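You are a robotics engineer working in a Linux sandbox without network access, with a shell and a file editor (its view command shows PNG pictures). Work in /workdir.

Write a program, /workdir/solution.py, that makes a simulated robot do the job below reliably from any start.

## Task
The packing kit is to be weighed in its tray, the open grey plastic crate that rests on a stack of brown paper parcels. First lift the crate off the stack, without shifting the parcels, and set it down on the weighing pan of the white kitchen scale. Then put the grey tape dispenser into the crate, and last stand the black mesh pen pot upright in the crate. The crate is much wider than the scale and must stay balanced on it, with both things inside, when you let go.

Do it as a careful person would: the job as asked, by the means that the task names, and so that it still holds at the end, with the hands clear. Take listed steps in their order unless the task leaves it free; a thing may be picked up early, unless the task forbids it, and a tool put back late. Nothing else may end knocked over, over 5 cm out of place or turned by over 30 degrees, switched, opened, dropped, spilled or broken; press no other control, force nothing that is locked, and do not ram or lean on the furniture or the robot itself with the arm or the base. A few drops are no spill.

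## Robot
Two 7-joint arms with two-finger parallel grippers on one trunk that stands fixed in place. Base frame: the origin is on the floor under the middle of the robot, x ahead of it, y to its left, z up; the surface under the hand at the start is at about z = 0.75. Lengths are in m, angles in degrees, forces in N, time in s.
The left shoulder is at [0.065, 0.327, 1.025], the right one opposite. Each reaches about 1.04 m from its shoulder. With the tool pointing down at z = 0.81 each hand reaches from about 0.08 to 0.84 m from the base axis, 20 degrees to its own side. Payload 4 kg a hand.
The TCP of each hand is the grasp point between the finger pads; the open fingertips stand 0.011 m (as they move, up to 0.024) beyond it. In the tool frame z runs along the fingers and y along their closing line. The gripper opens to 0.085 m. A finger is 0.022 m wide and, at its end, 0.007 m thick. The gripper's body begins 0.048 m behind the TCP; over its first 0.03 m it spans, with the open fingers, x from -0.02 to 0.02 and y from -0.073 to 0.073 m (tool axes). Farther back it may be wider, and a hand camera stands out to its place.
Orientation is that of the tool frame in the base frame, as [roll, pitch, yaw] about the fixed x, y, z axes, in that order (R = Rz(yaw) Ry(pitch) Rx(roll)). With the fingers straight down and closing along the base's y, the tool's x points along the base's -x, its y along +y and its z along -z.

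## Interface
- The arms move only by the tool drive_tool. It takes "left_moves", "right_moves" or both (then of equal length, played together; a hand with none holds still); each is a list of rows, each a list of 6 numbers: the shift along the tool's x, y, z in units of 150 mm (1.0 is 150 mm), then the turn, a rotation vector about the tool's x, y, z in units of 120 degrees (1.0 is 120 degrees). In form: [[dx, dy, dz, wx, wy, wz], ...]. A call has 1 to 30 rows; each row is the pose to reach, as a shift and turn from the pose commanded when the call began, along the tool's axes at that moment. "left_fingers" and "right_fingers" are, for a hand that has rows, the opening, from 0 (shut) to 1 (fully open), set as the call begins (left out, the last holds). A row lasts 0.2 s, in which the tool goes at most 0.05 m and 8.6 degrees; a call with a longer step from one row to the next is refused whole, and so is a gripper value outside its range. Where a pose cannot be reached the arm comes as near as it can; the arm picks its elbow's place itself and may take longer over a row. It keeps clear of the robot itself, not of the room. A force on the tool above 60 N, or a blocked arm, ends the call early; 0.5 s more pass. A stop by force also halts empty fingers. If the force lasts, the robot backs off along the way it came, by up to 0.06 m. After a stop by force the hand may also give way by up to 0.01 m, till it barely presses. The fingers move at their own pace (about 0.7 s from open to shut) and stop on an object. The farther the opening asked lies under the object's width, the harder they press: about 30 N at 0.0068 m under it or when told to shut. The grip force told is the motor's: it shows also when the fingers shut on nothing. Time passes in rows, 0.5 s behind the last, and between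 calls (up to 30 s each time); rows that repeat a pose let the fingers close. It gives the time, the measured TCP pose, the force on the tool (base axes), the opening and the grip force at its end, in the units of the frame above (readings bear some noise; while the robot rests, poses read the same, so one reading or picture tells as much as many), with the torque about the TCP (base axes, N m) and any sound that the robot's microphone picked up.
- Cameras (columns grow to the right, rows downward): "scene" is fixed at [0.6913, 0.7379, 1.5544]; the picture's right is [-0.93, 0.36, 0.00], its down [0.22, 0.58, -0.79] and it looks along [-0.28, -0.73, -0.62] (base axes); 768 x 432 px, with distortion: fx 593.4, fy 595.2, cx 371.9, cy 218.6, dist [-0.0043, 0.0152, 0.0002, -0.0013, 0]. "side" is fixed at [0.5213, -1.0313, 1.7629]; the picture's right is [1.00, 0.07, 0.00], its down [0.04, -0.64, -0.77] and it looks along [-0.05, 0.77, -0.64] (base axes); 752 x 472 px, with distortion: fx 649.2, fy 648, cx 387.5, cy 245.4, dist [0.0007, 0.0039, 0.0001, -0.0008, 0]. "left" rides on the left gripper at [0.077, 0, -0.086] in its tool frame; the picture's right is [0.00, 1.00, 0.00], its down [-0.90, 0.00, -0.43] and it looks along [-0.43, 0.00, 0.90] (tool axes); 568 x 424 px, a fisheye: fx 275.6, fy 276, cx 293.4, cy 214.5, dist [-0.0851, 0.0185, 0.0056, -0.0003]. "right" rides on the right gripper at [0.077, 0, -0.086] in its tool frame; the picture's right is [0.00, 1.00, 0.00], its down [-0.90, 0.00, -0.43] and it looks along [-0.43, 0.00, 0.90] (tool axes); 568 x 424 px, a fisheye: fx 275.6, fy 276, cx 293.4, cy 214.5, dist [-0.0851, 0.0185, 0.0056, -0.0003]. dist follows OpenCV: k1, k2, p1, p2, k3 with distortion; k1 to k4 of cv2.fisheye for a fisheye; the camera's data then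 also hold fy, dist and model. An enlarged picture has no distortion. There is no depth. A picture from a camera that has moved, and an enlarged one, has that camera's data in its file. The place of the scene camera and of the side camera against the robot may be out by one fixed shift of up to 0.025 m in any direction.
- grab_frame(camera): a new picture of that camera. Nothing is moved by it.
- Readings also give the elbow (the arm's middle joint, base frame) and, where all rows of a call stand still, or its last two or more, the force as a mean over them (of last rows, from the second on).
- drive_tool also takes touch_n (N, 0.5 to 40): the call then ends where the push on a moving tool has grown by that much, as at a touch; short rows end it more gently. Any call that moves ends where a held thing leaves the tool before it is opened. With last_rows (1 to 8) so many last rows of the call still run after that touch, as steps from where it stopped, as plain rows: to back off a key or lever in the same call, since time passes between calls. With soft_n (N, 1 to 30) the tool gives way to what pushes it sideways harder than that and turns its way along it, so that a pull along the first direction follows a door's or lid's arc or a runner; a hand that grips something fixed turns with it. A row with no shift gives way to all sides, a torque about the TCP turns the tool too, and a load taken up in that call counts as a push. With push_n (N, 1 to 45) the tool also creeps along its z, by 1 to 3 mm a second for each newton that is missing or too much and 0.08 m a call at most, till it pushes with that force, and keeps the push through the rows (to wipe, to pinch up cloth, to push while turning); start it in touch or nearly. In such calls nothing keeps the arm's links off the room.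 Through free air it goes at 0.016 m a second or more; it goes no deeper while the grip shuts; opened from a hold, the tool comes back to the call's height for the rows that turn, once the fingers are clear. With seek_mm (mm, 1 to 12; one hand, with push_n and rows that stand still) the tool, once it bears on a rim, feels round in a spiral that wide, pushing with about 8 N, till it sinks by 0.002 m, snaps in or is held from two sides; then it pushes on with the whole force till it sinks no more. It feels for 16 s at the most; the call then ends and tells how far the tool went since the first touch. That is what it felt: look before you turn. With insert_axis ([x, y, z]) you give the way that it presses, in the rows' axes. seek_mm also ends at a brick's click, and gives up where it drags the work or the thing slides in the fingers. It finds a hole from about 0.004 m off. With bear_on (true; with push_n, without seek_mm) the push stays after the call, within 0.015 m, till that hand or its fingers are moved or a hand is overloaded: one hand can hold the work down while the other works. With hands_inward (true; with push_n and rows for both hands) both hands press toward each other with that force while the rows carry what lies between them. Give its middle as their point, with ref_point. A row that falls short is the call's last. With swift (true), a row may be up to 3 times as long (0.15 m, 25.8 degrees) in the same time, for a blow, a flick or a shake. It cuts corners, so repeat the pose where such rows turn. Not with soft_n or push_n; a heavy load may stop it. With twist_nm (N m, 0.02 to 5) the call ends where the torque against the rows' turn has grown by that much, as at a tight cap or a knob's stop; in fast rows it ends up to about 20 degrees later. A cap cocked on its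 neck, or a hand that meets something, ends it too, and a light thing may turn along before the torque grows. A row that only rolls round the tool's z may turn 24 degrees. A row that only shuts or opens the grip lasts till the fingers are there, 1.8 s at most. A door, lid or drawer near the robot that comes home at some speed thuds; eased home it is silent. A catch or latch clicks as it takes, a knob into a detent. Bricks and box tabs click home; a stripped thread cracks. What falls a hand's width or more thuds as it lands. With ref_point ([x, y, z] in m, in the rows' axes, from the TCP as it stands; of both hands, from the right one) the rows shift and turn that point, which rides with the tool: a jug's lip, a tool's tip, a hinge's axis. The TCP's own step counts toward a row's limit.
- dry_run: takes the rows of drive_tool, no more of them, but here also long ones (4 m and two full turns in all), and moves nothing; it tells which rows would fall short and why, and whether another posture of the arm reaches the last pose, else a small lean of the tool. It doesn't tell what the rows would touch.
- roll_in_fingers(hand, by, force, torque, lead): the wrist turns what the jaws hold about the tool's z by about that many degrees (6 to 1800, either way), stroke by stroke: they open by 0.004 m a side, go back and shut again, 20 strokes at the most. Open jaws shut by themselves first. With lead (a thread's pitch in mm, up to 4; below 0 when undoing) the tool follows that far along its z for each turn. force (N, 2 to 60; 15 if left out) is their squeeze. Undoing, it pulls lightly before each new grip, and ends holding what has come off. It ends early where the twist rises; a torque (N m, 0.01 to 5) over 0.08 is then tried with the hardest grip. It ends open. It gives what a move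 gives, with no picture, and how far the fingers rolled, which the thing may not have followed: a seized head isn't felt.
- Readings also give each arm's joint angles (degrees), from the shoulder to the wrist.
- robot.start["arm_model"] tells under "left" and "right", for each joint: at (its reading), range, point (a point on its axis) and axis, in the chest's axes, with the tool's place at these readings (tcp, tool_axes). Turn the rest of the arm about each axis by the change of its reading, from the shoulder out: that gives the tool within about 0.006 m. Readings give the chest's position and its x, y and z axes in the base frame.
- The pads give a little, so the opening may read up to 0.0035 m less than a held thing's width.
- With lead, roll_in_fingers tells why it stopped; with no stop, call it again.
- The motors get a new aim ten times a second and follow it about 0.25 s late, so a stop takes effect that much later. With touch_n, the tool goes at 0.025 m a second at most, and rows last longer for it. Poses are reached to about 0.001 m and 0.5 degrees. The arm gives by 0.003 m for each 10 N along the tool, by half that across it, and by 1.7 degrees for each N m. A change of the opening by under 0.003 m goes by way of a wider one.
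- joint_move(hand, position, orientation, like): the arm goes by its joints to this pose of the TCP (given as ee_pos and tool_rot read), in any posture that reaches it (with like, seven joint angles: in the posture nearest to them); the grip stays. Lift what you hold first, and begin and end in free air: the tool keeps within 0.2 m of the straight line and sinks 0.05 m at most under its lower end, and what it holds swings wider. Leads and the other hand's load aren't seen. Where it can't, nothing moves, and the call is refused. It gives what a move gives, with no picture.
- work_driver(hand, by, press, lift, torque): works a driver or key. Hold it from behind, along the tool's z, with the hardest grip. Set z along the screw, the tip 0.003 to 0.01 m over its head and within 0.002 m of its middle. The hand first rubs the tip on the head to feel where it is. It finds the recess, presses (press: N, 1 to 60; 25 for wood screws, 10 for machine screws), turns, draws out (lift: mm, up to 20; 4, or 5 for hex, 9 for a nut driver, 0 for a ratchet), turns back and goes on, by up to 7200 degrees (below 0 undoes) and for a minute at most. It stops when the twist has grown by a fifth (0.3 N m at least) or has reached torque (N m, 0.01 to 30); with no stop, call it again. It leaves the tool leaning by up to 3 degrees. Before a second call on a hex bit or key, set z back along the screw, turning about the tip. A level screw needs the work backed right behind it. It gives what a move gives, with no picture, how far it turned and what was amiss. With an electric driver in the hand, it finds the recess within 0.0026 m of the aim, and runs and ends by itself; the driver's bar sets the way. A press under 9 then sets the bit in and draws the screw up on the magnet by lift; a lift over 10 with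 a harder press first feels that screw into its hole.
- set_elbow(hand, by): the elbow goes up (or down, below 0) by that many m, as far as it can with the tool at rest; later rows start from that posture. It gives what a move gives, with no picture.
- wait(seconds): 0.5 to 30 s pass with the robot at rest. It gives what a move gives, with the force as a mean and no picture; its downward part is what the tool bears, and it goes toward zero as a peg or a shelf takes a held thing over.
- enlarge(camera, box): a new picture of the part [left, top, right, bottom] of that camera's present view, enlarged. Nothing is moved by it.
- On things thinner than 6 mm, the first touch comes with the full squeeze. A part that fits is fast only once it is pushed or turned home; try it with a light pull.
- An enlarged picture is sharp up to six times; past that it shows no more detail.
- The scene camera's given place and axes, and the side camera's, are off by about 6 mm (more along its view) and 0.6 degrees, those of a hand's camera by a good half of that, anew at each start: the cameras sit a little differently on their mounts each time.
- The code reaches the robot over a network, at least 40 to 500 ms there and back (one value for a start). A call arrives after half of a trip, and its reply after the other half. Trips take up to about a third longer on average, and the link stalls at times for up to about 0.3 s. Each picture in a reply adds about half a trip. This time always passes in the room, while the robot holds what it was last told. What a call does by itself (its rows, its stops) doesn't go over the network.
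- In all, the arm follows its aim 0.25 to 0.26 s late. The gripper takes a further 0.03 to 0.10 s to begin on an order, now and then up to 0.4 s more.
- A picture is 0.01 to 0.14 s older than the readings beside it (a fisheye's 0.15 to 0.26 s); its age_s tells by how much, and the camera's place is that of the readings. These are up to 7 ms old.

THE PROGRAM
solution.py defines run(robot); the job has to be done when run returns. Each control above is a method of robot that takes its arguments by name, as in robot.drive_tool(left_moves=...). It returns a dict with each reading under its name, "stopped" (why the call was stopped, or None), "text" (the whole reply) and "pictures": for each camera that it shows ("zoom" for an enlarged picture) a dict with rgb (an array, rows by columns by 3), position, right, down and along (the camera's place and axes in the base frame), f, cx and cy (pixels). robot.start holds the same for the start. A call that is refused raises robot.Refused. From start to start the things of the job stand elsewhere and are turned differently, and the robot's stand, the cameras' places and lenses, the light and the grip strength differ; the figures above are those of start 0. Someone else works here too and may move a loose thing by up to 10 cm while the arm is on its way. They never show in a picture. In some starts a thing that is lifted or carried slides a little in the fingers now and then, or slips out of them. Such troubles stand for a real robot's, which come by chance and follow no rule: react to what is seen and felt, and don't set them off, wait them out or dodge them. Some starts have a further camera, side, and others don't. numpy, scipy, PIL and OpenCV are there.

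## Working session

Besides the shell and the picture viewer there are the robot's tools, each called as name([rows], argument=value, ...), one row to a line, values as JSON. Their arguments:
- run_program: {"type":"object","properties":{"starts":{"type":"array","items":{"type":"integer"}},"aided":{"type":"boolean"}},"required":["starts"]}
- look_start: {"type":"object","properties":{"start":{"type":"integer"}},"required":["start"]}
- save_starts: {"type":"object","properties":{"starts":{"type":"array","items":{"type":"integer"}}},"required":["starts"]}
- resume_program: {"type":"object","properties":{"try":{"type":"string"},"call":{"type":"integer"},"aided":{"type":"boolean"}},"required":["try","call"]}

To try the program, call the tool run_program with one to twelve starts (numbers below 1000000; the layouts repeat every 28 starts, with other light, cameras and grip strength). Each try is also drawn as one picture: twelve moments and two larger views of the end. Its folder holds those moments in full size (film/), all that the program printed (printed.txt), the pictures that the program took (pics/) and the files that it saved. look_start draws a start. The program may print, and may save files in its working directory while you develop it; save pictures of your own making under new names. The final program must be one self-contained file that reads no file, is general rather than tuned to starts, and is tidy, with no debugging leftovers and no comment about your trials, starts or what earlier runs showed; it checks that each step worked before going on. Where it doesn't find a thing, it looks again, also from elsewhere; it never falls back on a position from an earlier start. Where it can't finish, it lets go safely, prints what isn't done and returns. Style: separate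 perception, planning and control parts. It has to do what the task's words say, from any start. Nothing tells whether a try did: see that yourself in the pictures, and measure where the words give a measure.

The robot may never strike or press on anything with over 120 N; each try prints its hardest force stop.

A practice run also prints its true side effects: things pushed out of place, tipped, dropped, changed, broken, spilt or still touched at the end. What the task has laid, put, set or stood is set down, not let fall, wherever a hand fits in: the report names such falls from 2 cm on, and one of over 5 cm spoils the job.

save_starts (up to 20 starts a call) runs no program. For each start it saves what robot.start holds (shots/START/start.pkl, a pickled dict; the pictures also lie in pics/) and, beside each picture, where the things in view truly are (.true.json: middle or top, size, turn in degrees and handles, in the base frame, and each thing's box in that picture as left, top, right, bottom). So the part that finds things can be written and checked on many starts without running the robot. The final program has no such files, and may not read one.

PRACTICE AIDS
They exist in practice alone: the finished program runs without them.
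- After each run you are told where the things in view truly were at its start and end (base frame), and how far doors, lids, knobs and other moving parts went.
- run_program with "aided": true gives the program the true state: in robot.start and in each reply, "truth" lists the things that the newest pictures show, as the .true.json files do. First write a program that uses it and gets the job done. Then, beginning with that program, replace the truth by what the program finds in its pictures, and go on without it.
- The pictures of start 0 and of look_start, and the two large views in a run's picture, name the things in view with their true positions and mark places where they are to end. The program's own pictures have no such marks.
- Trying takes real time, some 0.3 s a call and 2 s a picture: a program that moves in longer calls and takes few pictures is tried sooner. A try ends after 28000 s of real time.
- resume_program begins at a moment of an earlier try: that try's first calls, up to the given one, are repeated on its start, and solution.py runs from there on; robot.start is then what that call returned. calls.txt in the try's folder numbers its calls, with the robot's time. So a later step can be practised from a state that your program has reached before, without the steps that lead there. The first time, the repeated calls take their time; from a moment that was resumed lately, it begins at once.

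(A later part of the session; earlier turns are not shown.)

```bash
cd /workdir/dev; sed -n 330,620p p2_vision.py
```

```text
    def __init__(self, views, middle, screens):
        ticks, parts = np.linspace(-0.085, 0.085, 44), []
        for view in views:
            sight = middle - view.eye
            across = unit(np.cross(sight, view.frame[:3, 1]))
            grid = middle + ticks[:, None, None] * across + ticks[:, None] * unit(np.cross(sight, across))
            brightness, *hues = np.moveaxis(view.read(view.project(grid)), 2, 0)
            darkest = np.percentile(brightness[8:-8, 8:-8], 5)
            black = np.minimum((darkest + 0.6 - brightness) / 0.25, (0.22 - np.hypot(*hues)) / 0.08).clip(-1.0, 1.0)
            parts.append(np.dstack([np.broadcast_to(view.eye, grid.shape), grid - view.eye,
                                    view.mesh_at(grid, screens), black]))
        table = np.reshape(parts, (-1, 8))
        self.eyes, self.rays, self.mesh, self.known = table[:, :3], table[:, 3:6], table[:, 6], table[:, 6] != 0
        self.middle, self.black = middle, table[:, 7] * self.known

    @staticmethod
    def pose_of(state):
        x, y, z, yaw, tilt = state
        z += np.abs([np.sin(np.radians(tilt)), np.cos(np.radians(tilt))]) @ (POT_RADIUS, POT_HEIGHT / 2)
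        return level_pose(x, y, z, yaw) @ turn(Y, tilt) @ pose(-POT_HEIGHT / 2 * Z)

    def _crossings(self, frame):
        """How deep each ray cuts the pot's endless tube, and at what heights it goes in and out."""
        (x, y, z), rays = local(frame, self.eyes).T, (self.rays @ frame[:3, :3]).T
        dx, dy, dz = rays / (np.hypot(*rays[:2]) + 1e-9)
        depth = POT_RADIUS - np.abs(dx * y - dy * x)
        chord = np.sqrt(np.maximum(depth * (2 * POT_RADIUS - depth), 0.0))
        return depth, np.array([z + dz * (way * chord - dx * x - dy * y) for way in (-1, 1)])

    def judge(self, frame):
        """The sighting of the pot at this pose."""
        def inside(*margins):
            return np.clip(0.5 + np.min(margins, axis=0) / 0.004, 0.0, 1.0)

        depth, heights = self._crossings(frame)
        within = np.minimum(heights.max(axis=0), POT_HEIGHT - heights.min(axis=0))
        wall = np.where(heights[0] > POT_HEIGHT, heights[1], heights[0])
        meshed = inside(depth, wall - POT_BAND, POT_HEIGHT - POT_BAND - wall)
        plain = inside(depth + 0.01, within + 0.003) - meshed
        foot, lip = POT_BAND - heights, POT_BAND / 2 - np.abs(heights - POT_HEIGHT + POT_BAND / 2)
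        solid = inside(depth, within, np.maximum(foot, lip).max(axis=0))
        # Against the black foot the mesh may not show.
        faint = np.where(foot[1] > 0.0, np.maximum(self.mesh, 0.5 * self.black), self.mesh)
        score = sum(weight * (part @ signs) / (part @ self.known + 10.0) for weight, part, signs
                    in ((0.4, meshed, faint), (0.35, plain, -self.mesh), (0.25, solid, self.black)))
        return Sighting("pot", frame, score, meshed @ self.known / max(meshed.sum(), 0.15 * meshed.size), None)

    def fit(self, state):
        def misfit(change):
            unusual = 0.01 * change[2] ** 2 + 0.025 * np.tanh(2.0 * abs(change[4]))
            return unusual - self.judge(self.pose_of(state + change * self.SPREAD)).score

        options = {"initial_simplex": np.eye(6, 5, -1), "xatol": 0.05, "fatol": 0.001}
        change = minimize(misfit, np.zeros(5), method="Nelder-Mead", bounds=[(-3.0, 3.0)] * 5, options=options).x
        return self.judge(self.pose_of(state + change * self.SPREAD))

    def sightings(self, support, count):
        """Fits from so many of the likeliest ways to stand or lie on a support, the best first."""
        def promise(state):
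            return self.judge(self.pose_of(state)).score

        def likeliest(yaw, tilt, along, across):
            middles = place(level_pose(*self.middle, yaw), list(product(along, across, [0.0])))
            return max((np.array([x, y, support, yaw, tilt]) for x, y, _ in middles), key=promise)

        ticks = np.linspace(-0.04, 0.04, 5)
        states = [likeliest(0.0, 0.0, ticks, ticks)] + [likeliest(yaw, 90.0, ticks[1:-1], [0.0])
                                                        for yaw in range(0, 360, 30)]
        return sorted(map(self.fit, sorted(states, key=promise)[-count:]), key=lambda sighting: -sighting.score)


SHAPES = {"crate": crate_shape(), "stack": stack_shape(), "scale": scale_shape(),
          "dispenser": dispenser_shape(), "pot": pot_shape(), "fan": fan_shape()}
LYING_SHAPES = {"dispenser": lying_dispenser_shape(), "pot": MeshModel}


def shape_of(kind, frame):
    return LYING_SHAPES[kind] if kind in LOOSE and is_lying(frame) else SHAPES[kind]


class Ballot:
    """A picture seen from above round a point, on which a shape's edge pieces vote for its place."""

    RISE = 0.005    # from one level plane to the next

    def __init__(self, view, shape, middle, radius, screens):
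        self.view, self.shape, self.screens = view, shape, screens
        self.middle = np.array([middle[0], middle[1], 0.0])
        self.narrow = radius < 0.3 * np.linalg.norm(view.eye - middle)
        self.step = 0.75 * shape.reach
        self.cells = int(radius / self.step)
        self.margin = int((np.linalg.norm(shape.points, axis=1).max() + 0.02) / self.step)

    @lru_cache(16)
    def _layer(self, level):
        ticks = np.arange(-self.cells - self.margin, self.cells + self.margin + 1) * self.step
        colours, known = self.view.from_above(self.middle[0] + ticks, self.middle[1] + ticks, level * self.RISE)
        return [np.where(known, channel, np.float32(np.nan)) for channel in cv2.split(250.0 * colours)]

    @lru_cache(120)
    def _votes(self, level, rows, columns, levels, colour):
        """For each cell, how well the step from it to one further in fits the colour, from -50 to 50."""
        vote, unsigned = (0.0, -self.shape.foreign) if any(colour) else (-25.0, (1.0, 1.0, 0.0))
        for outer, inner, *weights in zip(self._layer(level), self._layer(level + levels), colour, unsigned):
            if any(weights):
                steps = np.roll(inner, (-rows, -columns), axis=(0, 1)) - outer
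                vote += cv2.addWeighted(steps, weights[0], np.abs(steps), weights[1], 0.0)
        return cv2.patchNaNs(vote.clip(-50.0, 50.0), 0.0).astype(np.int8)

    def _tally(self, attitude):
        shape, size = self.shape, 2 * self.cells + 1
        if self.narrow:
            voting = shape.searched & shape.visible(self.view, shifted(attitude, self.middle), self.screens)
        else:
            voting = shape.searched & shape.exposed(local(attitude, attitude[:3, 3] + Z))
        outer, inner = (np.round(place(attitude, (shape.points + way * shape.reach * shape.inward)[voting])
                                 / (self.step, self.step, self.RISE)).astype(int) for way in (-1, 1))
        total = np.full((size, size), -7 * voting.sum(), np.int16)
        for (row, column, level), inward, colour in zip((outer + (self.margin, self.margin, 0)).tolist(),
                                                        (inner - outer).tolist(), shape.colour[voting].tolist()):
            total += self._votes(level, *inward, tuple(colour))[row:row + size, column:column + size]
        return total

    def winners(self, attitudes, count):
        """The likeliest poses. An attitude is a pose above the origin, so it fixes height and orientation."""
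        tallies = np.array([self._tally(attitude) for attitude in attitudes])
        best = tallies.max(axis=0)
        peaks = np.argwhere((best >= cv2.dilate(best, np.ones((7, 7), np.uint8))) & (best > 0))
        return [shifted(attitudes[tallies[:, row, column].argmax()],
                        self.middle + self.step * np.array([row - self.cells, column - self.cells, 0.0]))
                for row, column in peaks[np.argsort(-best[tuple(peaks.T)])[:count]]]


@dataclass
class Matches:
    """Edge pieces of a shape and the places in one picture where they were seen."""
    view: View
    points: np.ndarray
    pixels: np.ndarray
    normals: np.ndarray
    weights: np.ndarray
    crowded: np.ndarray

    def errors(self, frame, camera=None):
        return np.sum((self.view.project(place(frame, self.points), camera) - self.pixels) * self.normals, axis=1)


def match_edges(view, shape, frame, reach, screens):
    """Looks across each visible edge piece, up to reach pixels either way, for its colour step."""
    visible = shape.fitted & shape.visible(view, frame, screens)
    if visible.sum() < 12:
        return None
    edges, inward = (part[visible] for part in shape.silhouette(local(frame, view.eye)))
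    points, axes, colour = place(frame, edges), frame[:3, :3].T, shape.colour[visible]
    pixels = view.project(points)
    tangents = unit(view.project(points + 0.001 * shape.along[visible] @ axes) - pixels)
    normals = np.stack([-tangents[:, 1], tangents[:, 0]], axis=1)
    inward = view.project(points + 0.001 * inward @ axes) - pixels
    normals *= np.where(np.sum(normals * inward, axis=1) < 0, -1, 1)[:, None]
    offsets = np.arange(-round(2 * reach) - 4, round(2 * reach) + 5) / 2
    across = pixels[:, None] + offsets[:, None] * normals[:, None]
    profile = np.mean([view.read(across + aside * tangents[:, None]) for aside in (-1.5, 0, 1.5)], axis=0)
    steps, offsets = profile[:, 6:] - profile[:, :-6], offsets[3:-3]
    strength = np.where(colour.any(axis=1)[:, None], np.sum(steps * colour[:, None], axis=2),
                        np.linalg.norm(steps * (1.0, 1.5, 0.0), axis=2)) - np.abs(steps) @ shape.foreign
    left, middle, right = strength[:, :-2], strength[:, 1:-1], strength[:, 2:]
    offsets = offsets[1:-1]
    merit = np.where((middle >= left) & (middle > right), np.maximum(middle, 0), 0)
    pick = np.arange(len(points)), np.argmax(np.sqrt(merit) * np.exp(-0.5 * (offsets / reach) ** 2), axis=1)
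    curvature = np.maximum(2 * middle[pick] - left[pick] - right[pick], 1e-6)
    found = offsets[pick[1]] + np.clip(0.25 * (right[pick] - left[pick]) / curvature, -0.25, 0.25)
    weights = np.clip((merit[pick] - 0.03) / 0.09, 0.0, 1.0)
    return Matches(view, edges, pixels + found[:, None] * normals, normals, weights, shape.crowded[visible])


def solve(errors_of, weights, spread, softness):
    """Robust least squares for a change whose parts are expected to lie within the given spread."""
    free = np.flatnonzero(spread)
    basis = np.diag(spread)[free]
    change = np.zeros(len(free))
    errors = errors_of(change @ basis)
    slopes = np.stack([(errors_of(0.01 * row) - errors) / 0.01 for row in basis], axis=1)
    for scale in (3.0, 2.0, 1.4, 1.0, 1.0):
        trust = weights / (1.0 + ((errors + slopes @ change) / (scale * softness)) ** 2)
        change = np.linalg.solve(slopes.T @ (trust[:, None] * slopes) + np.eye(len(free)), -slopes.T @ (trust * errors))
    return change @ basis


@dataclass
class Sighting:
    kind: str
    frame: np.ndarray
    score: float      # the share of the visible edge pieces that the picture bears out
    seen: float       # the share of all edge pieces that it bears out
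    matches: Matches

    @property
    def merit(self):
        return self.score * np.sqrt(self.seen)


def fit(view, kind, frame, screens, freedom=RESTING, slack=0.008):
    """Draws a shape, from a pose that is right to within slack, onto the edges in a picture."""
    shape, freedom = shape_of(kind, frame), np.maximum(ANYHOW if is_lying(frame) else freedom, view.doubt)
    scale = view.picture["f"] / np.linalg.norm(view.eye - frame[:3, 3])
    for share in (1.0, 1.0, 0.6, 0.35, 0.2, 0.0):
        own_walls = solids_of(kind, frame)[1:] if kind == "crate" else []
        reach = max(share * slack * scale, 0.002 * scale, 2.0)
        matches = match_edges(view, shape, frame, reach, [*screens, *own_walls])
        if matches is None:
            return Sighting(kind, frame, 0.0, 0.0, None)
        softness = max(0.3 * share * slack * scale, 0.001 * scale, 1.0)
        weights = matches.weights * np.where(matches.crowded & (share > 0.3), 0.1, 1.0)
        frame = nudged(frame, solve(lambda change: matches.errors(nudged(frame, change)), weights, freedom, softness))
    borne_out = matches.weights * np.exp(-0.5 * (matches.errors(frame) / (1.3 * softness)) ** 2)
    borne_out *= shape.coat_fits(view, frame, screens)
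    return Sighting(kind, frame, borne_out.mean(), borne_out.sum() / shape.fitted.sum(), matches)


def best_of(sightings, expected=False):
    """The best convincing sighting, or None. Less will do for a thing that is where it is expected."""
    def convincing(sighting):
        shape = shape_of(sighting.kind, sighting.frame)
        bar, least = (0.72 * shape.bar, 0.4 * shape.least) if expected else (shape.bar, shape.least)
        return sighting.score >= bar and sighting.seen >= least

    return max(filter(convincing, filter(None, sightings)), key=lambda sighting: sighting.merit, default=None)


def support_height(things, point):
    """The height of the topmost surface at a point: the table, the parcels, the scale or the crate's floor."""
    heights = [TABLE_Z]
    for kind, size, top in (("stack", STACK_SIZE, STACK_SIZE[2]), ("scale", SCALE_SIZE, SCALE_SIZE[2]),
                            ("crate", CRATE_SIZE, CRATE_FLOOR)):
        if kind in things:
            frame = things[kind]
            if np.all(np.abs(local(frame, (point[0], point[1], frame[2, 3]))[:2]) < size[:2] / 2):
                heights.append(frame[2, 3] + top)
    return max(heights)


def usual_heights(kind):
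    return {TABLE_Z + STACK_SIZE[2], TABLE_Z + SCALE_SIZE[2]} if kind == "crate" else {TABLE_Z}


def levelled(kind, frame):
    """A roughly seen pose, set level at the nearest height at which such a thing stands."""
    return level_pose(*frame[:2, 3], min(usual_heights(kind), key=lambda z: abs(z - frame[2, 3])), yaw_of(frame))


def supports_near(things, about, radius):
    ticks = np.linspace(-radius, radius, 9)
    return {support_height(things, about[:2, 3] + (x, y)) for x in ticks for y in ticks}


def level_attitudes(kind, posture, others, about, radius):
    """Groups of attitudes in which a thing can rest, in a posture, on the surfaces near a pose."""
    shape = shape_of(kind, posture)
    heights = supports_near(others, about, radius) if kind in LOOSE else usual_heights(kind)
    yaws = yaw_of(about) + np.arange(-shape.span / 2, shape.span / 2 + 1, shape.yaw_step)
    for z in heights:
        for group in np.array_split(yaws, 3 if shape.span == 360 else 1):
            yield [level_pose(0.0, 0.0, z, yaw) @ posture for yaw in group]


def tilted_attitudes(about):
    """Groups of attitudes in which the crate can lean on something, or hang, after it has slipped."""
    for z in np.arange(TABLE_Z + 0.015, TABLE_Z + STACK_SIZE[2] + 0.04, 0.015):
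        yield [level_pose(0.0, 0.0, z, yaw_of(about) + yaw) @ turn(X, roll) @ turn(Y, pitch)
               for yaw in (-6, 0, 6) for roll in range(-24, 31, 6) for pitch in (-7, 0, 7)]


def stood_on(support, by_mesh, view, screens):
    """A sighting of the pot by its mesh as it is, if it lies; else set level and made exact by its edges."""
    if is_lying(by_mesh.frame):
        return by_mesh
    by_edges = fit(view, "pot", level_pose(*middles_of("pot", by_mesh.frame)[:2], support), screens)
    if best_of([by_edges], expected=True) and displacement("pot", by_mesh.frame, by_edges.frame) < 0.015:
        return replace(by_edges, score=max(by_edges.score, by_mesh.score), seen=by_mesh.seen)
    return by_edges


def mesh_sightings(view, others, about, radius):
    """Fits of the pot to the largest patches of mesh within a radius of a pose."""
    ticks, screens = np.arange(-radius, radius, 0.008), obstacles(others)
    for support in supports_near(others, about, radius):
        grid = np.dstack(np.broadcast_arrays(about[0, 3] + ticks[:, None], about[1, 3] + ticks, support + POT_RADIUS))
        density = cv2.GaussianBlur(view.mesh_at(grid, screens), (0, 0), 3.0)
        peaks = (density >= cv2.dilate(density, np.ones((7, 7), np.uint8))) & (density > 0.1)
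        for middle in grid[peaks][np.argsort(-density[peaks])[:5]]:
```

```bash
cd /workdir/dev; sed -n 620,885p p2_vision.py
```

```text
        for middle in grid[peaks][np.argsort(-density[peaks])[:5]]:
            if abs(support - support_height(others, middle)) < 0.02:
                yield stood_on(support, MeshModel([view], middle, screens).sightings(support, 4)[0], view, screens)


def tilted_sightings(view, ballot, about, screens):
    """Fits of a crate that may be leaning. Its floor also fits when off by a hole, so that is tried each way."""
    def fitted(start):
        return fit(view, "crate", fit(view, "crate", start, screens, ANYHOW).frame, screens, ANYHOW)

    best = max((fitted(start) for group in tilted_attitudes(about) for start in ballot.winners(group, 2)),
               key=lambda sighting: sighting.merit, default=None)
    for steps in product((-1, 0, 1), (-1, 0, 1), [0]) if best else []:
        yield fitted(best.frame @ pose(HOLES_PITCH * steps))


def sightings_near(view, kind, things, about, radius, fallen=False):
    """Fits of a thing within a radius of a pose; if it may have fallen, in other postures as well."""
    others = {name: frame for name, frame in things.items() if name != kind}
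    screens = obstacles(others)
    if fallen and kind == "pot":
        yield from mesh_sightings(view, others, about, radius)
    for posture in postures(kind)[:None if fallen and kind != "pot" else 1]:
        ballot = Ballot(view, shape_of(kind, posture), about[:3, 3], radius, screens)
        for group in level_attitudes(kind, posture, others, about, radius):
            starts = (start for start in ballot.winners(group, 40) if kind not in LOOSE or rests(kind, start, others))
            for start in islice(starts, 4):
                yield fit(view, kind, start, screens)
    if fallen and kind == "crate":
        yield from tilted_sightings(view, ballot, about, screens)


def rests(kind, frame, others):
    """Whether a thing at this pose would rest on the surface under it."""
    outline = place(frame, OUTLINES[kind][:, :3])
    return abs(outline[:, 2].min() - support_height(others, outline.mean(axis=0))) < 0.005


def recognise(view, kind, things, about, radius, fallen=False):
    return best_of(sightings_near(view, kind, things, about, radius, fallen))


def track(view, kind, things, held=False):
    """The sighting of a thing at about its known pose, or None."""
    frame, screens = things[kind], obstacles(things, without=(kind,))
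    attitudes = [turn(Z, yaw) @ shifted(frame, -frame[:3, 3] * (1, 1, 0)) for yaw in (0, -4, 4)]
    starts = [frame, *Ballot(view, shape_of(kind, frame), frame[:3, 3], 0.02, screens).winners(attitudes, 2)]
    sightings = [fit(view, kind, start, screens, ANYHOW if held else RESTING) for start in starts]
    if kind == "crate" and not held:
        leaning = fit(view, kind, fit(view, kind, frame, screens, ANYHOW).frame, screens, ANYHOW)
        if tilt_of(leaning.frame) > LEVEL_WITHIN and leaning.merit > 1.2 * max(each.merit for each in sightings):
            sightings.append(leaning)
    return best_of(sightings, expected=True)


def is_still_there(view, kind, things):
    """Whether a close view, in which fingers hide part of a thing, bears out its known pose."""
    frame, screens = things[kind], obstacles(things, without=(kind,))
    if shape_of(kind, frame) is MeshModel:
        return MeshModel([view], middles_of(kind, frame), screens).judge(frame).score >= 0.72 * MeshModel.bar
    sighting = fit(view, kind, frame, screens)
    return sighting.score >= 0.6 * shape_of(kind, frame).bar and displacement(kind, frame, sighting.frame) <= 0.01


def right_way_round(views, things):
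    """The crate's pose or its twin turned by half, whichever the views bear out: its holes lie off its middle."""
    screens = obstacles(things, without=("crate",))
    twins = things["crate"], things["crate"] @ pose(2 * HOLES_OFFSET * X) @ turn(Z, 180)
    return max(twins, key=lambda frame: sum(fit(view, "crate", frame, screens, slack=0.002).seen for view in views))


class Eyes:
    """The two hand cameras, with the errors of their mounts and their latest views."""

    def __init__(self, robot, body, scene):
        self.robot, self.body, self.scene = robot, body, scene
        self.mounts, self.doubt = {hand: np.eye(4) for hand in HANDS}, MOUNT_ERROR
        self.views = deque(maxlen=24)
        for hand in HANDS:
            self._keep(hand, robot.start["pictures"][hand])

    def _keep(self, hand, picture):
        view = View(hand, picture, self.body.tool(hand), self.body.opening(hand))
        view.frame, view.doubt = view.stated @ self.mounts[hand], self.doubt
        self.views.append(view)
        return view

    def look(self, hand):
        view = self._keep(hand, self.robot.grab_frame(camera=hand)["pictures"][hand])
        if "pot" in self.scene.lost or self.scene.is_lying("pot"):
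            view.closeups = [Closeup(view, self.robot.enlarge(camera=hand, box=box)["pictures"]["zoom"])
                             for box in Closeup.BOXES]
        return view

    def calibrate(self, things):
        """Finds the mounts' errors from the views so far, and returns the things' corrected poses.

        The things must have stood still, level and at known heights, while the hands turned.
        """
        for _ in range(3):
            sightings = filter(None, (track(view, kind, things) for view in self.views for kind in things))
            sightings = [sighting for sighting in sightings if distance(sighting.frame, things[sighting.kind]) < 0.02]
            if not sightings:
                raise Setback("the cameras' views don't agree")
            self.mounts, things = self._adjusted(things, sightings)
            for view in self.views:
                view.frame = view.stated @ self.mounts[view.hand]
        self.doubt = np.zeros(6)
        for view in self.views:
            view.doubt = self.doubt
        return things

    def _adjusted(self, things, sightings):
        """The mounts and the poses that agree best with the edges of all these sightings."""
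        def unpack(change):
            parts = change.reshape(-1, 6)
            return ({hand: self.mounts[hand] @ nudged(np.eye(4), part) for hand, part in zip(HANDS, parts)},
                    {kind: nudged(things[kind], part) for kind, part in zip(things, parts[len(HANDS):])})

        def errors_of(change):
            mounts, frames = unpack(change)
            return np.concatenate([matches.errors(frames[kind], matches.view.stated @ mounts[matches.view.hand])
                                   for kind, matches in edges])

        edges = [(sighting.kind, sighting.matches) for sighting in sightings]
        spread = np.concatenate([MOUNT_ERROR] * len(HANDS) + [RESTING] * len(things))
        return unpack(solve(errors_of, np.concatenate([matches.weights for _, matches in edges]), spread, 1.5))


class Scene:
    """What is known of the things' places."""

    # Anywhere this far out something tall may stand, for all that is known before the survey.
    UNSURVEYED = block(pose((1.1, 0.0, TABLE_Z)), (1.0, 4.0, 0.45))

    def __init__(self):
        self.things = {}        # the pose of each thing whose place is known
        self.lost = {}          # where each of the others was last
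        self.dropped = set()    # things that fell and haven't been set down since
        self.hint = None        # a doubtful sighting from the latest search
        self.surveyed = False
        self.clutter = CLUTTER  # where unknown things may be in the way of a carried one

    def solids(self, without=()):
        """What a hand has to keep clear of."""
        solids = obstacles(self.things, without)
        if "crate" in self.lost:
            solids += solids_of("crate", self.lost["crate"])
        return solids if self.surveyed or "fan" in self.things else [*solids, self.UNSURVEYED]

    def is_lying(self, kind):
        return kind in self.things and is_lying(self.things[kind])

    def lose(self, kind):
        if kind in self.things:
            self.lost[kind] = self.things.pop(kind)

    def spot(self, kind, views):
        """Searches some views for a thing and tells whether it is in one."""
        sightings, last = [], self.lost.get(kind)
        for view in views:
            if kind == "stack":
                about, radius = self.things["crate"], 0.04
            else:
                ahead = view.eye + 0.15 * view.frame[:3, 2]
                about, radius = level_pose(*ahead, 0.0 if last is None else yaw_of(last)), 0.5
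            sightings += sightings_near(view, kind, self.things, about, radius, kind in LOOSE and last is not None)
            if kind == "crate" and last is not None:
                sightings += sightings_near(view, kind, self.things, last, CRATE_FALLS_WITHIN, fallen=True)
        sighting, self.hint = best_of(sightings), best_of(sightings, expected=True)
        if sighting is not None:
            self.things[kind] = sighting.frame
            self.lost.pop(kind, None)
        return sighting is not None

    def size_up_pot(self, views):
        """Fits the lying pot to several views at once, and tells whether they leave no doubt where its mouth is."""
        middle, others = middles_of("pot", self.things["pot"]), dict(self.things)
        del others["pot"]
        support, screens = support_height(others, middle), obstacles(others)
        best, *rivals = MeshModel(views, middle, screens).sightings(support, 8)
        if best.score < 0.85 * MeshModel.bar:
            self.lose("pot")
            raise Setback("the views of the lying pot don't agree")
        self.things["pot"] = stood_on(support, best, views[-1], screens).frame
        return all(rival.score < best.score - 0.04 or rival.frame[:3, 2] @ best.frame[:3, 2] > 0.7 for rival in rivals)

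    def shows(self, view, kind):
        """Whether a view should show nearly all of a thing, and from near enough."""
        points = place(self.things[kind], shape_of(kind, self.things[kind]).points)
        return (view.sees(points, obstacles(self.things, without=(kind,))).mean() > 0.9
                and distance(view.frame, self.things[kind]) < 0.55)

    def confirm(self, view, kind):
        """Brings a thing's pose up to date from a view. It is a setback if the thing has gone elsewhere."""
        before, sighting = self.things[kind], None
        if shape_of(kind, before) is not MeshModel:
            sighting = track(view, kind, self.things)
            nearby = recognise(view, kind, self.things, before, 0.13, fallen=is_lying(before))
            if nearby is not None and (sighting is None or nearby.merit > 1.15 * sighting.merit):
                sighting = nearby
        elif is_still_there(view, kind, self.things):
            return
        if sighting is None:
            self.lose(kind)
            raise Setback(f"the {kind} isn't seen where it was")
        moved = displacement(kind, before, sighting.frame) > (0.006 if kind == "scale" else 0.02)
        if moved or kind != "scale":
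            self.things[kind] = sighting.frame
        if moved:
            raise Setback(f"the {kind} has moved")

    def glance(self, view, kinds):
        """Confirms those of the things that a view shows well."""
        for kind in kinds:
            if kind in self.things and not self.is_lying(kind) and self.shows(view, kind):
                self.confirm(view, kind)


class BareTable:
    """How much plain table there is round each point, as far as the views show it."""

    CELL = 0.005

    def __init__(self, views, things, kind, anchor):
        """The place of the thing that is to be moved counts, and plain surface that joins the anchor."""
        self.xs, self.ys = np.arange(0.1, 1.1, self.CELL), np.arange(-0.9, 0.9, self.CELL)
        self.grid = np.dstack(np.broadcast_arrays(self.xs[:, None], self.ys[None, :], TABLE_Z))
        bare, by_anchor = (solids_of(name, things[name])[0].gap(self.grid) < gap
                           for name, gap in ((kind, 0.02), (anchor, 0.035)))
        for view in views:
            plain = self._plain(view, obstacles(things))
            labels = cv2.connectedComponents(plain.astype(np.uint8), connectivity=4)[1]
            bare |= np.isin(labels, labels[plain & by_anchor])
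        # The thing and the fan's foot each hide a strip round them, which does to pass over but not to stand on.
        passable = np.any([bare, *(solids_of(name, things[name])[0].gap(self.grid) < 0.055
                                   for name in (kind, "fan") if name in things)], axis=0)
        self.room, self.passage = (cv2.distanceTransform(cells.astype(np.uint8), cv2.DIST_L2, 5) * self.CELL
                                   for cells in (bare, passable))

    def _plain(self, view, screens):
        """The cells in which a view shows no edge, but for specks. Dark ground is allowed more grain."""
        colours = cv2.GaussianBlur(view.from_above(self.xs, self.ys, TABLE_Z)[0], (0, 0), 0.8)
        steps = cv2.morphologyEx(colours, cv2.MORPH_GRADIENT, np.ones((3, 3), np.uint8)) @ np.float32([1.0, 2.0, 2.0])
        edges = steps > 0.08 + 6.0 / np.exp(colours[..., 0])
        _, labels, sizes, _ = cv2.connectedComponentsWithStats(edges.astype(np.uint8))
        edges &= sizes[labels, cv2.CC_STAT_AREA] > 20
        plain = ~edges & view.sees(self.grid, screens) & (np.linalg.norm(self.grid - view.eye, axis=2) < 0.7)
        return cv2.morphologyEx(plain.astype(np.uint8), cv2.MORPH_OPEN, np.ones((5, 5), np.uint8)) > 0

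    def points(self, room):
        """A sparse grid of the points with that much room."""
        return self.grid[::3, ::3][self.room[::3, ::3] >= room]

    def _cells(self, points):
        cells = np.round((points[..., :2] - (self.xs[0], self.ys[0])) / self.CELL).astype(int)
        return tuple(np.moveaxis(np.clip(cells, 0, np.array(self.room.shape) - 1), -1, 0))

    def room_at(self, points):
        return self.room[self._cells(points)]

    def gap(self, points):
        """How far points stay from whatever may stand where the table isn't seen to be bare."""
        return np.maximum(CLUTTER.gap(points), self.passage[self._cells(points)] + 4 * self.CELL)
```

```bash
cd /workdir/dev; cat p5_job.py
```

```text
# ======================================================================================
# The job
# ======================================================================================

class Job:
    """Does whichever step is next till all is seen to be done."""

    STEPS_ALLOWED = 30
    REPEATS_ALLOWED = 5     # of one and the same setback

    def __init__(self, robot):
        self.body, self.scene = Body(robot), Scene()
        self.things = self.scene.things
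        self.eyes = Eyes(robot, self.body, self.scene)
        self.arms = {hand: Arm(hand, robot.start) for hand in HANDS}
        self.pilot = Pilot(self.body, self.arms, self.eyes, self.scene)
        self.porter = Porter(self.pilot)
        self.tried = []     # the tool poses of the grasps that came to nothing

    # ---- Looking ----

    def find(self, kind, views=(), likely=None, looks=14):
        """Finds a thing in the given views; else looks at its likely place, then at hints and unseen places."""
        views, visited = list(views), []
        if self.scene.spot(kind, views):
            return
        near = self.things.get("scale", self.body.tool("right"))[:3, 3] if likely is None else likely
        for count in range(looks):
            hint = self.scene.hint
            if likely is not None and count < 2:
                point = near
            elif hint is not None and count % 2 == 0 and not times_visited(hint.frame[:3, 3], visited):
                point = hint.frame[:3, 3]
            else:
                point = next_place_to_search(views, obstacles(self.things), near, visited)
            visited.append(point)
            with suppress(Stuck):
                target = np.array([*point[:2], support_height(self.things, point) + 0.05])
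                views.append(self.pilot.look_at(target, eyes_used=[view.eye for view in views]))
                if self.scene.spot(kind, views[-1:]):
                    return
        raise Setback(f"the {kind} is nowhere to be seen")

    def find_again(self, kind):
        """Finds a lost thing. A lying pot is then looked at from more sides, to tell its mouth from its foot."""
        last = self.scene.lost[kind]
        if kind == "scale" and "crate" in self.things and distance(self.things["crate"], last) < 0.2:
            self.lift_crate_away("it hides the scale")
        try:
            self.find(kind, likely=last[:3, 3])
        except Setback:
            if kind in LOOSE and kind in self.scene.dropped and crate_is_on_pan(self.things):
                self.lift_crate_away(f"the {kind} may be leaning on it")
            raise
        views = [self.eyes.views[-1]]
        while kind == "pot" and self.scene.is_lying(kind) and len(views) < 4:
            with suppress(Stuck):
                self.pilot.look_at(middles_of(kind, self.things[kind]), eyes_used=[view.eye for view in views])
            views.append(self.eyes.views[-1])
            if self.scene.size_up_pot(views):
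                return

    def survey(self):
        """Finds everything, and on the way the errors of the cameras' mounts."""
        for hand in HANDS:
            self.pilot.unwind(hand)
        for kind in ("crate", "scale"):
            self.find(kind, self.eyes.views)
        for hand, kind in (("right", "scale"), ("left", "crate")):
            self.pilot.look_at(place(self.things[kind], 0.03 * Z), hand, turned_by=80.0)
        self.find("stack", self.eyes.views, likely=part_way(self.things["crate"], self.things["scale"], 0.65)[:3, 3])
        landmarks = {kind: levelled(kind, self.things[kind]) for kind in ("crate", "stack", "scale")}
        self.things.update(self.eyes.calibrate(landmarks))
        self.things["crate"] = right_way_round(self.eyes.views, self.things)
        with suppress(Setback):
            self.find("fan", self.eyes.views, looks=4)
        for kind in LOOSE:
            try:
                self.find(kind, self.eyes.views, looks=6)
            except Setback:
                self.scene.lost[kind] = self.things["scale"]    # a lost thing gets the closer search
        self.scene.surveyed = True

    def review(self, point, kinds):
        """Brings things up to date from a look at a point, and searches for those that it doesn't show."""
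        view = self.pilot.look_at(point)
        for kind in kinds:
            with suppress(Setback):
                self.scene.confirm(view, kind)
            if kind in self.scene.lost:
                self.find_again(kind)

    def look_into_crate(self):
        self.review(place(self.things["crate"], 0.02 * Z), ["crate", *self.contents()])

    def inspect(self):
        """Looks into the crate from above, and then at the scale's front, which the crate should leave free."""
        self.look_into_crate()
        if crate_is_on_pan(self.things):
            self.review(place(self.things["scale"], BUTTON_MIDDLE * (1.2, 0.0, 1.2)), ["scale"])

    def contents(self):
        return [kind for kind in LOOSE if {kind, "crate"} <= set(self.things) and is_in_crate(self.things, kind)]

    # ---- The crate ----

    def move_crate(self):
        berth = plan_berth(self.things)
        if berth is None:
            self.scene.lose("scale")
            raise Setback("no room is seen for the crate on the scale")
        for kind in LOOSE:
            if is_in_the_way(self.arms.values(), self.things, kind, berth):
                self.set_aside(kind, berth)
                return
        self.carry_crate(berth, home=place_on_parcels(self.things))
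        self.inspect()

    def lift_crate_away(self, reason):
        print(f"The crate goes back onto the parcels for now: {reason}.")
        self.carry_crate(place_on_parcels(self.things), home=self.things["crate"])

    def carry_crate(self, goal, home):
        """Takes the crate to a goal, or failing that to its home. What is in it then has to be found again."""
        self.porter.take(BY_THE_WALLS, *self.choose_wall_grasps(goal))
        load = {kind: np.linalg.inv(self.things["crate"]) @ self.things.pop(kind) for kind in self.contents()}
        try:
            self.porter.deliver(goal, home)
        finally:
            self.scene.lost.update({kind: self.things["crate"] @ frame for kind, frame in load.items()})

    def choose_wall_grasps(self, goal):
        """A grasp for each hand by which the arms can take the crate all the way, and the ways there."""
        crate, hold = self.things["crate"], BY_THE_WALLS
        start = lifted(crate)
        stations = np.array([crate, *thing_line(start, over(goal, start[2, 3]), 0.1), goal])
        lefts, rights = (wall_grasps(self.arms[hand], crate, goal)[:4] for hand in HANDS)
        for left, right in sorted(np.ndindex(len(lefts), len(rights)), key=sum):
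            grasps = {"left": lefts[left], "right": rights[right]}
            ways = {hand: self.arms[hand].route(self.body.tool(hand), crate @ grasp @ hold.back_off,
                                                hand_balls(hold.opening), self.scene.solids(), FREE)
                    for hand, grasp in grasps.items()}
            if (all(way is not None for way in ways.values())
                    and self.body.can_follow(ways, {hand: stations @ grasp for hand, grasp in grasps.items()})):
                return grasps, ways
        raise Stuck("the hands can't reach the crate")

    # ---- The dispenser and the pot ----

    def set_aside(self, kind, berth):
        """Moves a thing to a near and bare place, from which it can be taken with the crate in its berth."""
        print(f"The {kind} is set aside first.")
        frame, eyes_used = self.things[kind], []
        # The black pot is best kept on the ground on which it was seen.
        same_ground = "pot" if kind == "pot" and support_height(self.things, frame[:3, 3]) == TABLE_Z else "scale"
        for within, anchor in ((0.2, same_ground), (0.25, same_ground), (0.35, "scale"), (0.6, "scale")):
            if within < 0.3:
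                point = place(frame, 0.03 * Z)
            else:
                point = next_place_to_search(self.eyes.views, [*self.scene.solids(), footprint(berth)], frame[:3, 3])
            view = self.pilot.look_at(point, eyes_used=eyes_used)
            eyes_used.append(view.eye)
            self.scene.glance(view, [kind])
            bare = self.scene.clutter = BareTable(self.eyes.views, self.things, kind, anchor)
            for hold, posture in ways_to_move(self.things, kind):
                spots = spots_aside(self.arms.values(), self.things, kind, posture, berth, bare, within)
                if self.transfer(hold, spots, [footprint(berth)]):
                    return
        raise Stuck(f"there is no way to set the {kind} aside")

    def pack(self, kind):
        for hold, posture in ways_to_move(self.things, kind):
            if is_upright(posture) and self.transfer(hold, spots_in_crate(self.things, kind)):
                return
        berth = self.things["crate"]
        try:
            self.set_aside(kind, berth)
        except Stuck:
            before = {**self.things, "crate": place_on_parcels(self.things)}
            if kind in self.contents() or not is_in_the_way(self.arms.values(), before, kind, berth):
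                raise
            self.lift_crate_away(f"the {kind} is too close to it")

    def transfer(self, hold, spots, kept_free=()):
        """Takes a loose thing to the best of the spots that it can get to. Tells whether there was one."""
        kind, tools = hold.kind, {hand: self.body.tool(hand) for hand in HANDS}
        for plan in plan_transfers(self.arms.values(), tools, self.scene, hold, spots, self.tried, kept_free):
            hand = plan.arm.hand
            self.pilot.rest(OTHER[hand])
            taking, setting = self.things[kind] @ plan.grasp, plan.spot @ plan.grasp
            way = self.pilot.way_to(hand, taking @ hold.back_off, hold.opening)
            onward = laden_way(plan.arm, hold, plan.grasp, taking, plan.spot,
                               self.pilot.solids_round(hand, without=(kind,)), self.scene.clutter)
            if way is None or onward is None:
                continue
            if self.body.can_follow(*({hand: np.array(leg)} for leg in (way, [taking], onward, [setting]))):
                self.tried.append(taking)
                self.porter.take(hold, {hand: plan.grasp}, {hand: way})
                self.porter.deliver(plan.spot, home=self.things[kind])
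                self.tried.clear()
                if is_upright(plan.spot):
                    self.scene.confirm(self.eyes.look(hand), kind)
                else:
                    self.scene.lose(kind)    # it may roll
                return True
        return False

    # ---- The whole ----

    def undone(self):
        """The things that aren't known to have been set down where they belong, in the task's order."""
        done = {kind for kind in self.contents() if is_upright(self.things[kind])}
        if crate_is_on_pan(self.things):
            done.add("crate")
        return [kind for kind in ("crate", *LOOSE) if kind not in done or kind in self.scene.dropped]

    def next_step(self):
        """Does one step, and tells whether the job was then seen to be done."""
        self.porter.abandon()
        if not self.scene.surveyed:
            self.survey()
        if "crate" in self.things and self.scene.dropped.intersection(self.scene.lost):
            self.look_into_crate()    # what fell may have knocked it
        for kind in sorted(self.scene.lost, key=lambda kind: kind in LOOSE):
            self.find_again(kind)
        steps = self.undone()
        if not steps:
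            self.inspect()
            return not self.undone()
        if steps[0] == "crate":
            self.move_crate()
        else:
            self.pack(steps[0])
        return False

    def withdraw(self):
        """Leaves both hands empty and clear of everything."""
        with suppress(Setback):
            self.porter.abandon()
        for hand in HANDS:
            with suppress(Setback):
                self.pilot.rest(hand)

    def work(self):
        setbacks = Counter()
        for _ in range(self.STEPS_ALLOWED):
            try:
                if self.next_step():
                    return
            except Setback as setback:
                print(f"Setback: {setback}.")
                setbacks[str(setback)] += 1
                if setbacks[str(setback)] > self.REPEATS_ALLOWED:
                    return
                if isinstance(setback, Stuck) or setbacks[str(setback)] > 2:
                    self.withdraw()
                if isinstance(setback, Blocked):
                    for kind in LOOSE:
                        self.scene.lose(kind)


def run(robot):
    job = Job(robot)
    try:
        job.work()
    finally:
        job.withdraw()
    wants = {"crate": "the crate isn't seen to be set down on the scale's pan",
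             "dispenser": "the tape dispenser isn't seen to be set down in the crate",
             "pot": "the pen pot isn't seen to be stood upright in the crate"}
    left = [wants[kind] for kind in job.undone()]
    print("Not done: " + "; ".join(left) + "." if left else "Done: the kit stands in its crate on the scale.")
```

```bash
cd /workdir/dev; cat p4_control.py
```

```text
# ======================================================================================
# Control: the arms and the fingers, moving the empty hands, and carrying
# ======================================================================================

class Slip(Setback):
    """A held thing has left the fingers."""


class Stuck(Setback):
    """An arm finds no way from where it is."""


class FellShort(Setback):
    """An arm came to one of its limits on the way."""


class Blocked(Setback):
    """A held thing found no rest at its goal: something may have been moved there."""


class Body:
    """Drives the two hands along paths of tool poses and keeps their latest readings."""

    ROWS_A_CALL = 28
    SETTLING_ROWS = 2

    def __init__(self, robot):
        self.robot = robot
        self.readings = robot.start

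    def tool(self, hand):
        rotation = Rotation.from_euler("xyz", self.readings[f"{hand}_tool_rot"], degrees=True)
        return pose(self.readings[f"{hand}_ee_pos"], rotation.as_matrix())

    def opening(self, hand):
        return self.readings[f"{hand}_width"]

    def joints(self, hand):
        return np.array(self.readings[f"{hand}_joint angles"])

    def _rows(self, hand, path):
        relative = np.linalg.inv(self.tool(hand)) @ np.asarray(path)
        turns = Rotation.from_matrix(relative[:, :3, :3]).as_rotvec(degrees=True)
        for index in range(1, len(turns)):
            if np.linalg.norm(turns[index] - turns[index - 1]) > 180.0:
                turns[index] -= 360.0 * unit(turns[index])
        return np.hstack([relative[:, :3, 3] / 0.15, turns / 120.0]).tolist()

    def _act(self, control, **arguments):
        """Makes one call and tells whether it ended at the touch that was asked for."""
        try:
            self.readings = control(**arguments)
        except self.robot.Refused as refusal:
            raise Setback(f"a move was refused: {refusal}") from refusal
        stopped = self.readings["stopped"]
        if stopped and "left the tool" in stopped:
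            raise Slip("the held thing slipped out of the fingers")
        if stopped and "as much as was asked" not in stopped:
            raise Setback(f"a move was stopped: {stopped}")
        return bool(stopped)

    def follow(self, paths, touch=None):
        """Plays the hands' paths together. With touch (N), tells whether a touch ended them early."""
        count = max(len(path) for path in paths.values())
        guard = {"touch_n": touch} if touch else {}
        for first in range(0, count, self.ROWS_A_CALL):
            last = first + self.ROWS_A_CALL
            steps = np.arange(first, last if last < count else count + self.SETTLING_ROWS)
            parts = {hand: path.take(steps, axis=0, mode="clip") for hand, path in paths.items()}
            moves = {f"{hand}_moves": self._rows(hand, part) for hand, part in parts.items()}
            if self._act(self.robot.drive_tool, **moves, **guard):
                return True
            for hand, part in parts.items():
                if distance(self.tool(hand), part[-1]) > 0.008:
                    raise FellShort(f"the {hand} hand fell short of its path")
        return False

    def can_follow(self, *stages):
        """Whether the robot says that the hands can follow the paths of one stage after another."""
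        picks = {hand: [] for hand in stages[0]}
        for paths in stages:
            count = max(len(path) for path in paths.values())
            steps = np.unique(np.linspace(count - 1, 0, 30 // len(stages)).round().astype(int))
            for hand, path in paths.items():
                picks[hand].extend(path.take(steps, axis=0, mode="clip"))
        try:
            reply = self.robot.dry_run(**{f"{hand}_moves": self._rows(hand, poses) for hand, poses in picks.items()})
        except self.robot.Refused:
            return False
        return "fall short" not in reply["text"]

    def change_posture(self, hand, joints):
        """Takes the arm to the posture nearest these joint angles; the hand ends where it is."""
        self._act(self.robot.joint_move, hand=hand, position=self.readings[f"{hand}_ee_pos"],
                  orientation=self.readings[f"{hand}_tool_rot"], like=joints.tolist())

    def set_fingers(self, hands, opening):
        """Opens the fingers to a width; at zero they shut with their full force."""
        if opening and all(abs(self.opening(hand) - opening) < 0.003 for hand in hands):
            return
        arguments = {}
        for hand in hands:
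            arguments[f"{hand}_moves"] = [[0.0] * 6] * 5
            arguments[f"{hand}_fingers"] = min(opening / FULL_OPENING, 1.0)
        self._act(self.robot.drive_tool, **arguments)

    def weigh(self, hands):
        """The steady load that these hands bear on average; below zero where they press down."""
        self._act(self.robot.wait, seconds=0.5)
        return -np.mean([self.readings[f"{hand}_mean force"][2] for hand in hands])


class Pilot:
    """Moves the empty hands about, clear of the things and of each other."""

    def __init__(self, body, arms, eyes, scene):
        self.body, self.arms, self.eyes, self.scene = body, arms, eyes, scene

    def solids_round(self, hand, without=()):
        return [*self.scene.solids(without), hand_solid(self.body.tool(OTHER[hand]))]

    def way_to(self, hand, goal, opening):
        """A way for the empty hand that meets nothing, or None."""
        return self.arms[hand].route(self.body.tool(hand), goal, hand_balls(opening), self.solids_round(hand), FREE)

    def go_to_first(self, hand, goals):
        """Takes the hand to the first of the goals that it can get to, or as near to that as it comes."""
        for goal in goals[:12]:
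            way = self.way_to(hand, goal, self.body.opening(hand))
            if way is not None and self.body.can_follow({hand: way}):
                with suppress(FellShort):
                    self.body.follow({hand: way})
                return
        raise Stuck(f"the {hand} hand finds no free way")

    def go_straight(self, goals, step, touch=None):
        return self.body.follow({hand: self.arms[hand].line(self.body.tool(hand), goal, step)
                                 for hand, goal in goals.items()}, touch)

    def unwind(self, hand):
        """Gives an arm whose joints have wound up its usual posture back. The hand must be high in free air."""
        usual = self.arms[hand].usual_joints(self.body.tool(hand))
        if np.abs(self.body.joints(hand) - usual)[::2].max() > 70.0:
            with suppress(Setback):
                self.body.change_posture(hand, usual)

    def rest(self, hand):
        """Takes the hand out of the way; or, if the arm is too wound up for that, part of the way."""
        rest, tool = self.arms[hand].rest, self.body.tool(hand)
        if distance(tool, rest) > 0.02:
            part_ways = [pose(rest[:3, 3] + share * (tool - rest)[:3, 3] * (0.5, 1.0, 0.0), tool[:3, :3])
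                         for share in (0.0, 0.5, 1.0)]
            self.go_to_first(hand, [rest, *part_ways])
            self.unwind(hand)

    def look_at(self, point, hand=None, eyes_used=(), turned_by=0.0):
        """Takes a picture round a point with the given hand, or else with the one on its side."""
        if hand is None:
            hand = "left" if point[1] > 0.0 else "right"
            self.rest(OTHER[hand])
        arm, tool = self.arms[hand], self.body.tool(hand)
        lookouts = arm.lookouts(tool, point, self.solids_round(hand), obstacles(self.scene.things), eyes_used)
        self.go_to_first(hand, lookouts[np.abs(arm.heading(lookouts) - arm.heading(tool)) >= turned_by])
        self.body.set_fingers([hand], FULL_OPENING)
        return self.eyes.look(hand)


class Porter:
    """Takes a thing with one hand or both, carries it and sets it down."""

    TRIES_ALLOWED = 4
    ROWS_A_STRETCH = 10     # after which the hold on a loose thing is checked

    def __init__(self, pilot):
        self.pilot, self.body, self.eyes, self.scene = pilot, pilot.body, pilot.eyes, pilot.scene
        self.hold = None        # on the thing in the fingers
        self.grasps = {}        # for each hand on it, the tool in the thing's frame

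    # ---- Taking ----

    def take(self, hold, grasps, ways):
        """Goes along the ways to just over a thing, sees that all is still as planned, and grips it."""
        self.body.set_fingers(list(grasps), hold.opening)
        self.body.follow(ways)
        views = {hand: self.eyes.look(hand) for hand in grasps}
        self.scene.confirm(next(iter(views.values())), hold.kind)
        if hold.kind == "crate":
            self.scene.glance(views["right"], ("scale", *LOOSE))
        self.grip(hold, grasps)

    def grip(self, hold, grasps):
        """Reaches down from just over a thing, looks once more and shuts the fingers."""
        kind, frame, hands = hold.kind, self.scene.things[hold.kind], list(grasps)
        waiting = {hand: frame @ grasp @ hold.back_off for hand, grasp in grasps.items()}
        self.pilot.go_straight(waiting, CAREFUL)
        try:
            if self.pilot.go_straight({hand: frame @ grasp for hand, grasp in grasps.items()}, GUARDED, touch=5.0):
                raise Setback(f"a finger met something on its way to the {kind}")
            if not (is_lying(frame) or is_still_there(self.eyes.look(hands[0]), kind, self.scene.things)):
                raise Setback(f"the {kind} isn't between the fingers")
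            self.body.set_fingers(hands, 0.0)
            if self.holding(hold, hands) != hands:
                raise Setback(f"the fingers got no proper hold on the {kind}")
        except Setback:
            self.body.set_fingers(hands, hold.opening)
            self.pilot.go_straight(waiting, CAREFUL)
            raise
        self.hold = hold
        self.grasps.update({hand: np.linalg.inv(frame) @ self.body.tool(hand) for hand in hands})

    def holding(self, hold, hands):
        """Those of the hands whose fingers are as far apart as they are in this hold."""
        least, most = hold.widths
        return [hand for hand in hands if least <= self.body.opening(hand) <= most]

    def retake_crate(self, hand):
        """Takes hold again with the hand that has lost the crate, while the other one keeps its wall up."""
        print(f"The crate has slipped from the {hand} hand, which takes hold again.")
        things, keeper = self.scene.things, OTHER[hand]
        self.open_and_back_off([hand], self.hold.opening)
        del self.grasps[hand]
        sighting = best_of(sighting for side in HANDS
                           for sighting in sightings_near(self.eyes.look(side), "crate", things, things["crate"],
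                                                          CRATE_FALLS_WITHIN, fallen=True)
                           if distance(sighting.frame @ self.grasps[keeper], self.body.tool(keeper)) < 0.028)
        if sighting is None:
            raise Slip("it isn't seen how the crate hangs")
        crate = things["crate"] = sighting.frame
        squared = pose(self.body.tool(keeper)[:3, 3], (crate @ self.grasps[keeper])[:3, :3])
        self.pilot.go_straight({keeper: squared}, GUARDED)
        self.grasps[keeper] = np.linalg.inv(crate) @ self.body.tool(keeper)
        self.grip(self.hold, {hand: wall_grasps(self.pilot.arms[hand], crate, crate)[0]})

    def mend_hold(self):
        """Deals with a thing that has slipped but still hangs on, and tells whether there was one."""
        holding = self.holding(self.hold, self.grasps)
        if self.hold is BY_THE_WALLS and len(holding) == 1:
            self.retake_crate(OTHER[holding[0]])
            return True
        if self.hold is BY_THE_BODY and self.holding(BY_THE_ROLL, self.grasps):
            print("The dispenser has slid down in the fingers, which now hold its roll.")
            self.hold = BY_THE_ROLL
            self.grasps = {hand: grasp @ pose(-ROLL_SLIDE * Z) for hand, grasp in self.grasps.items()}
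            return True
        return False

    # ---- Carrying ----

    def held_pose(self):
        hand, grasp = next(iter(self.grasps.items()))
        return self.body.tool(hand) @ np.linalg.inv(grasp)

    def carry(self, frames, touch=None):
        """Takes the held thing through these poses. With touch (N), tells whether a touch ended that early."""
        try:
            touched = self.body.follow({hand: frames @ grasp for hand, grasp in self.grasps.items()}, touch)
        finally:
            self.scene.things[self.hold.kind] = self.held_pose()
        if len(self.holding(self.hold, self.grasps)) < len(self.grasps):
            raise Slip(f"the fingers have lost their hold on the {self.hold.kind}")
        return touched

    def carry_straight(self, goal, step):
        self.carry(thing_line(self.held_pose(), goal, step))

    def bring_thing(self, goal):
        (hand, grasp), = self.grasps.items()
        way = laden_way(self.pilot.arms[hand], self.hold, grasp, self.body.tool(hand), goal,
                        self.pilot.solids_round(hand, without=(self.hold.kind,)), self.scene.clutter)
        if way is None:
            raise Setback(f"there is no free way for the {self.hold.kind}")
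        for stretch in np.array_split(way @ np.linalg.inv(grasp), len(way) // self.ROWS_A_STRETCH + 1):
            sinking = stretch[-1][2, 3] < stretch[:, 2, 3].max() - 0.005
            if self.carry(stretch, 2.0 * self.hold.touch if sinking else None):
                raise Blocked(f"the {self.hold.kind} met something on its way")

    def regard_crate(self):
        """Sees how the crate hangs in the fingers, in which it may have slid, and that the scale is still there."""
        view = self.eyes.look("right")
        sighting = track(view, "crate", self.scene.things, held=True)
        if sighting is not None:
            self.scene.things["crate"] = sighting.frame
            self.grasps = {hand: np.linalg.inv(sighting.frame) @ self.body.tool(hand) for hand in HANDS}
        self.scene.glance(view, ["scale"])

    def bring_crate(self, goal):
        """Lifts the crate clear and carries it over its goal, with a look before each stretch."""
        start = lifted(self.held_pose())
        self.carry_straight(start, GUARDED)
        for share, step in ((0.5, LADEN), (1.0, LADEN), (1.0, CAREFUL)):
            self.regard_crate()
            self.carry_straight(part_way(start, over(goal, start[2, 3]), share), step)

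    # ---- Setting down ----

    def lower(self, goal):
        """Lowers the held thing toward a goal, and tells whether something has taken its weight."""
        for _ in range(4):
            here = self.held_pose()
            close = over(goal, min(here[2, 3], goal[2, 3] + 0.025))
            path = [*thing_line(here, close, GUARDED), *thing_line(close, shifted(goal, -0.015 * Z), CREEPING)]
            if not self.carry(np.array(path), self.hold.touch):
                break
            for _ in range(4):
                load = self.body.weigh(self.grasps)
                if load < 0.5:
                    return True
                self.carry_straight(shifted(self.held_pose(), -(0.0005 + 0.0003 * load) * Z), CREEPING)
        return False

    def set_down(self, goal):
        """Brings the held thing to a goal, and lets go once it rests there."""
        kind = self.hold.kind
        for _ in range(2):
            (self.bring_crate if kind == "crate" else self.bring_thing)(goal)
            above = self.held_pose()
            if self.lower(goal) and self.held_pose()[2, 3] - goal[2, 3] < self.hold.leeway:
                self.let_go(list(self.grasps))
                self.scene.things[kind] = goal
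                self.scene.dropped.discard(kind)
                return
            self.carry_straight(above, CAREFUL)
        raise Blocked(f"the {kind} didn't come to rest where it should")

    def deliver(self, goal, home):
        """Sets the held thing down at its goal; failing that, back at its home."""
        for tries_left in reversed(range(self.TRIES_ALLOWED)):
            try:
                return self.set_down(goal)
            except Setback as setback:
                if self.hold is None:
                    raise
                if tries_left and (self.mend_hold() or isinstance(setback, FellShort)):
                    continue
                if self.holding(self.hold, self.grasps) == list(self.grasps):
                    self.set_down(home)
                raise

    def open_and_back_off(self, hands, opening):
        self.body.set_fingers(hands, opening)
        self.pilot.go_straight({hand: self.body.tool(hand) @ self.hold.back_off for hand in hands}, CAREFUL)

    def let_go(self, hands):
        try:
            self.open_and_back_off(hands, min(max(map(self.body.opening, hands)) + 0.02, FULL_OPENING))
        finally:
            self.hold, self.grasps = None, {}

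    def abandon(self):
        """Leaves the hands empty after a setback. What they still hold is lowered first, till it rests."""
        if self.hold is None:
            return
        kind, hands = self.hold.kind, list(self.grasps)
        self.grasps = {hand: self.grasps[hand] for hand in hands if 0.002 <= self.body.opening(hand) <= 0.083}
        if self.grasps:
            with suppress(Setback):
                self.lower(shifted(self.held_pose(), -0.3 * Z))
        self.scene.dropped.add(kind)
        self.scene.lose(kind)
        self.let_go(hands)
```

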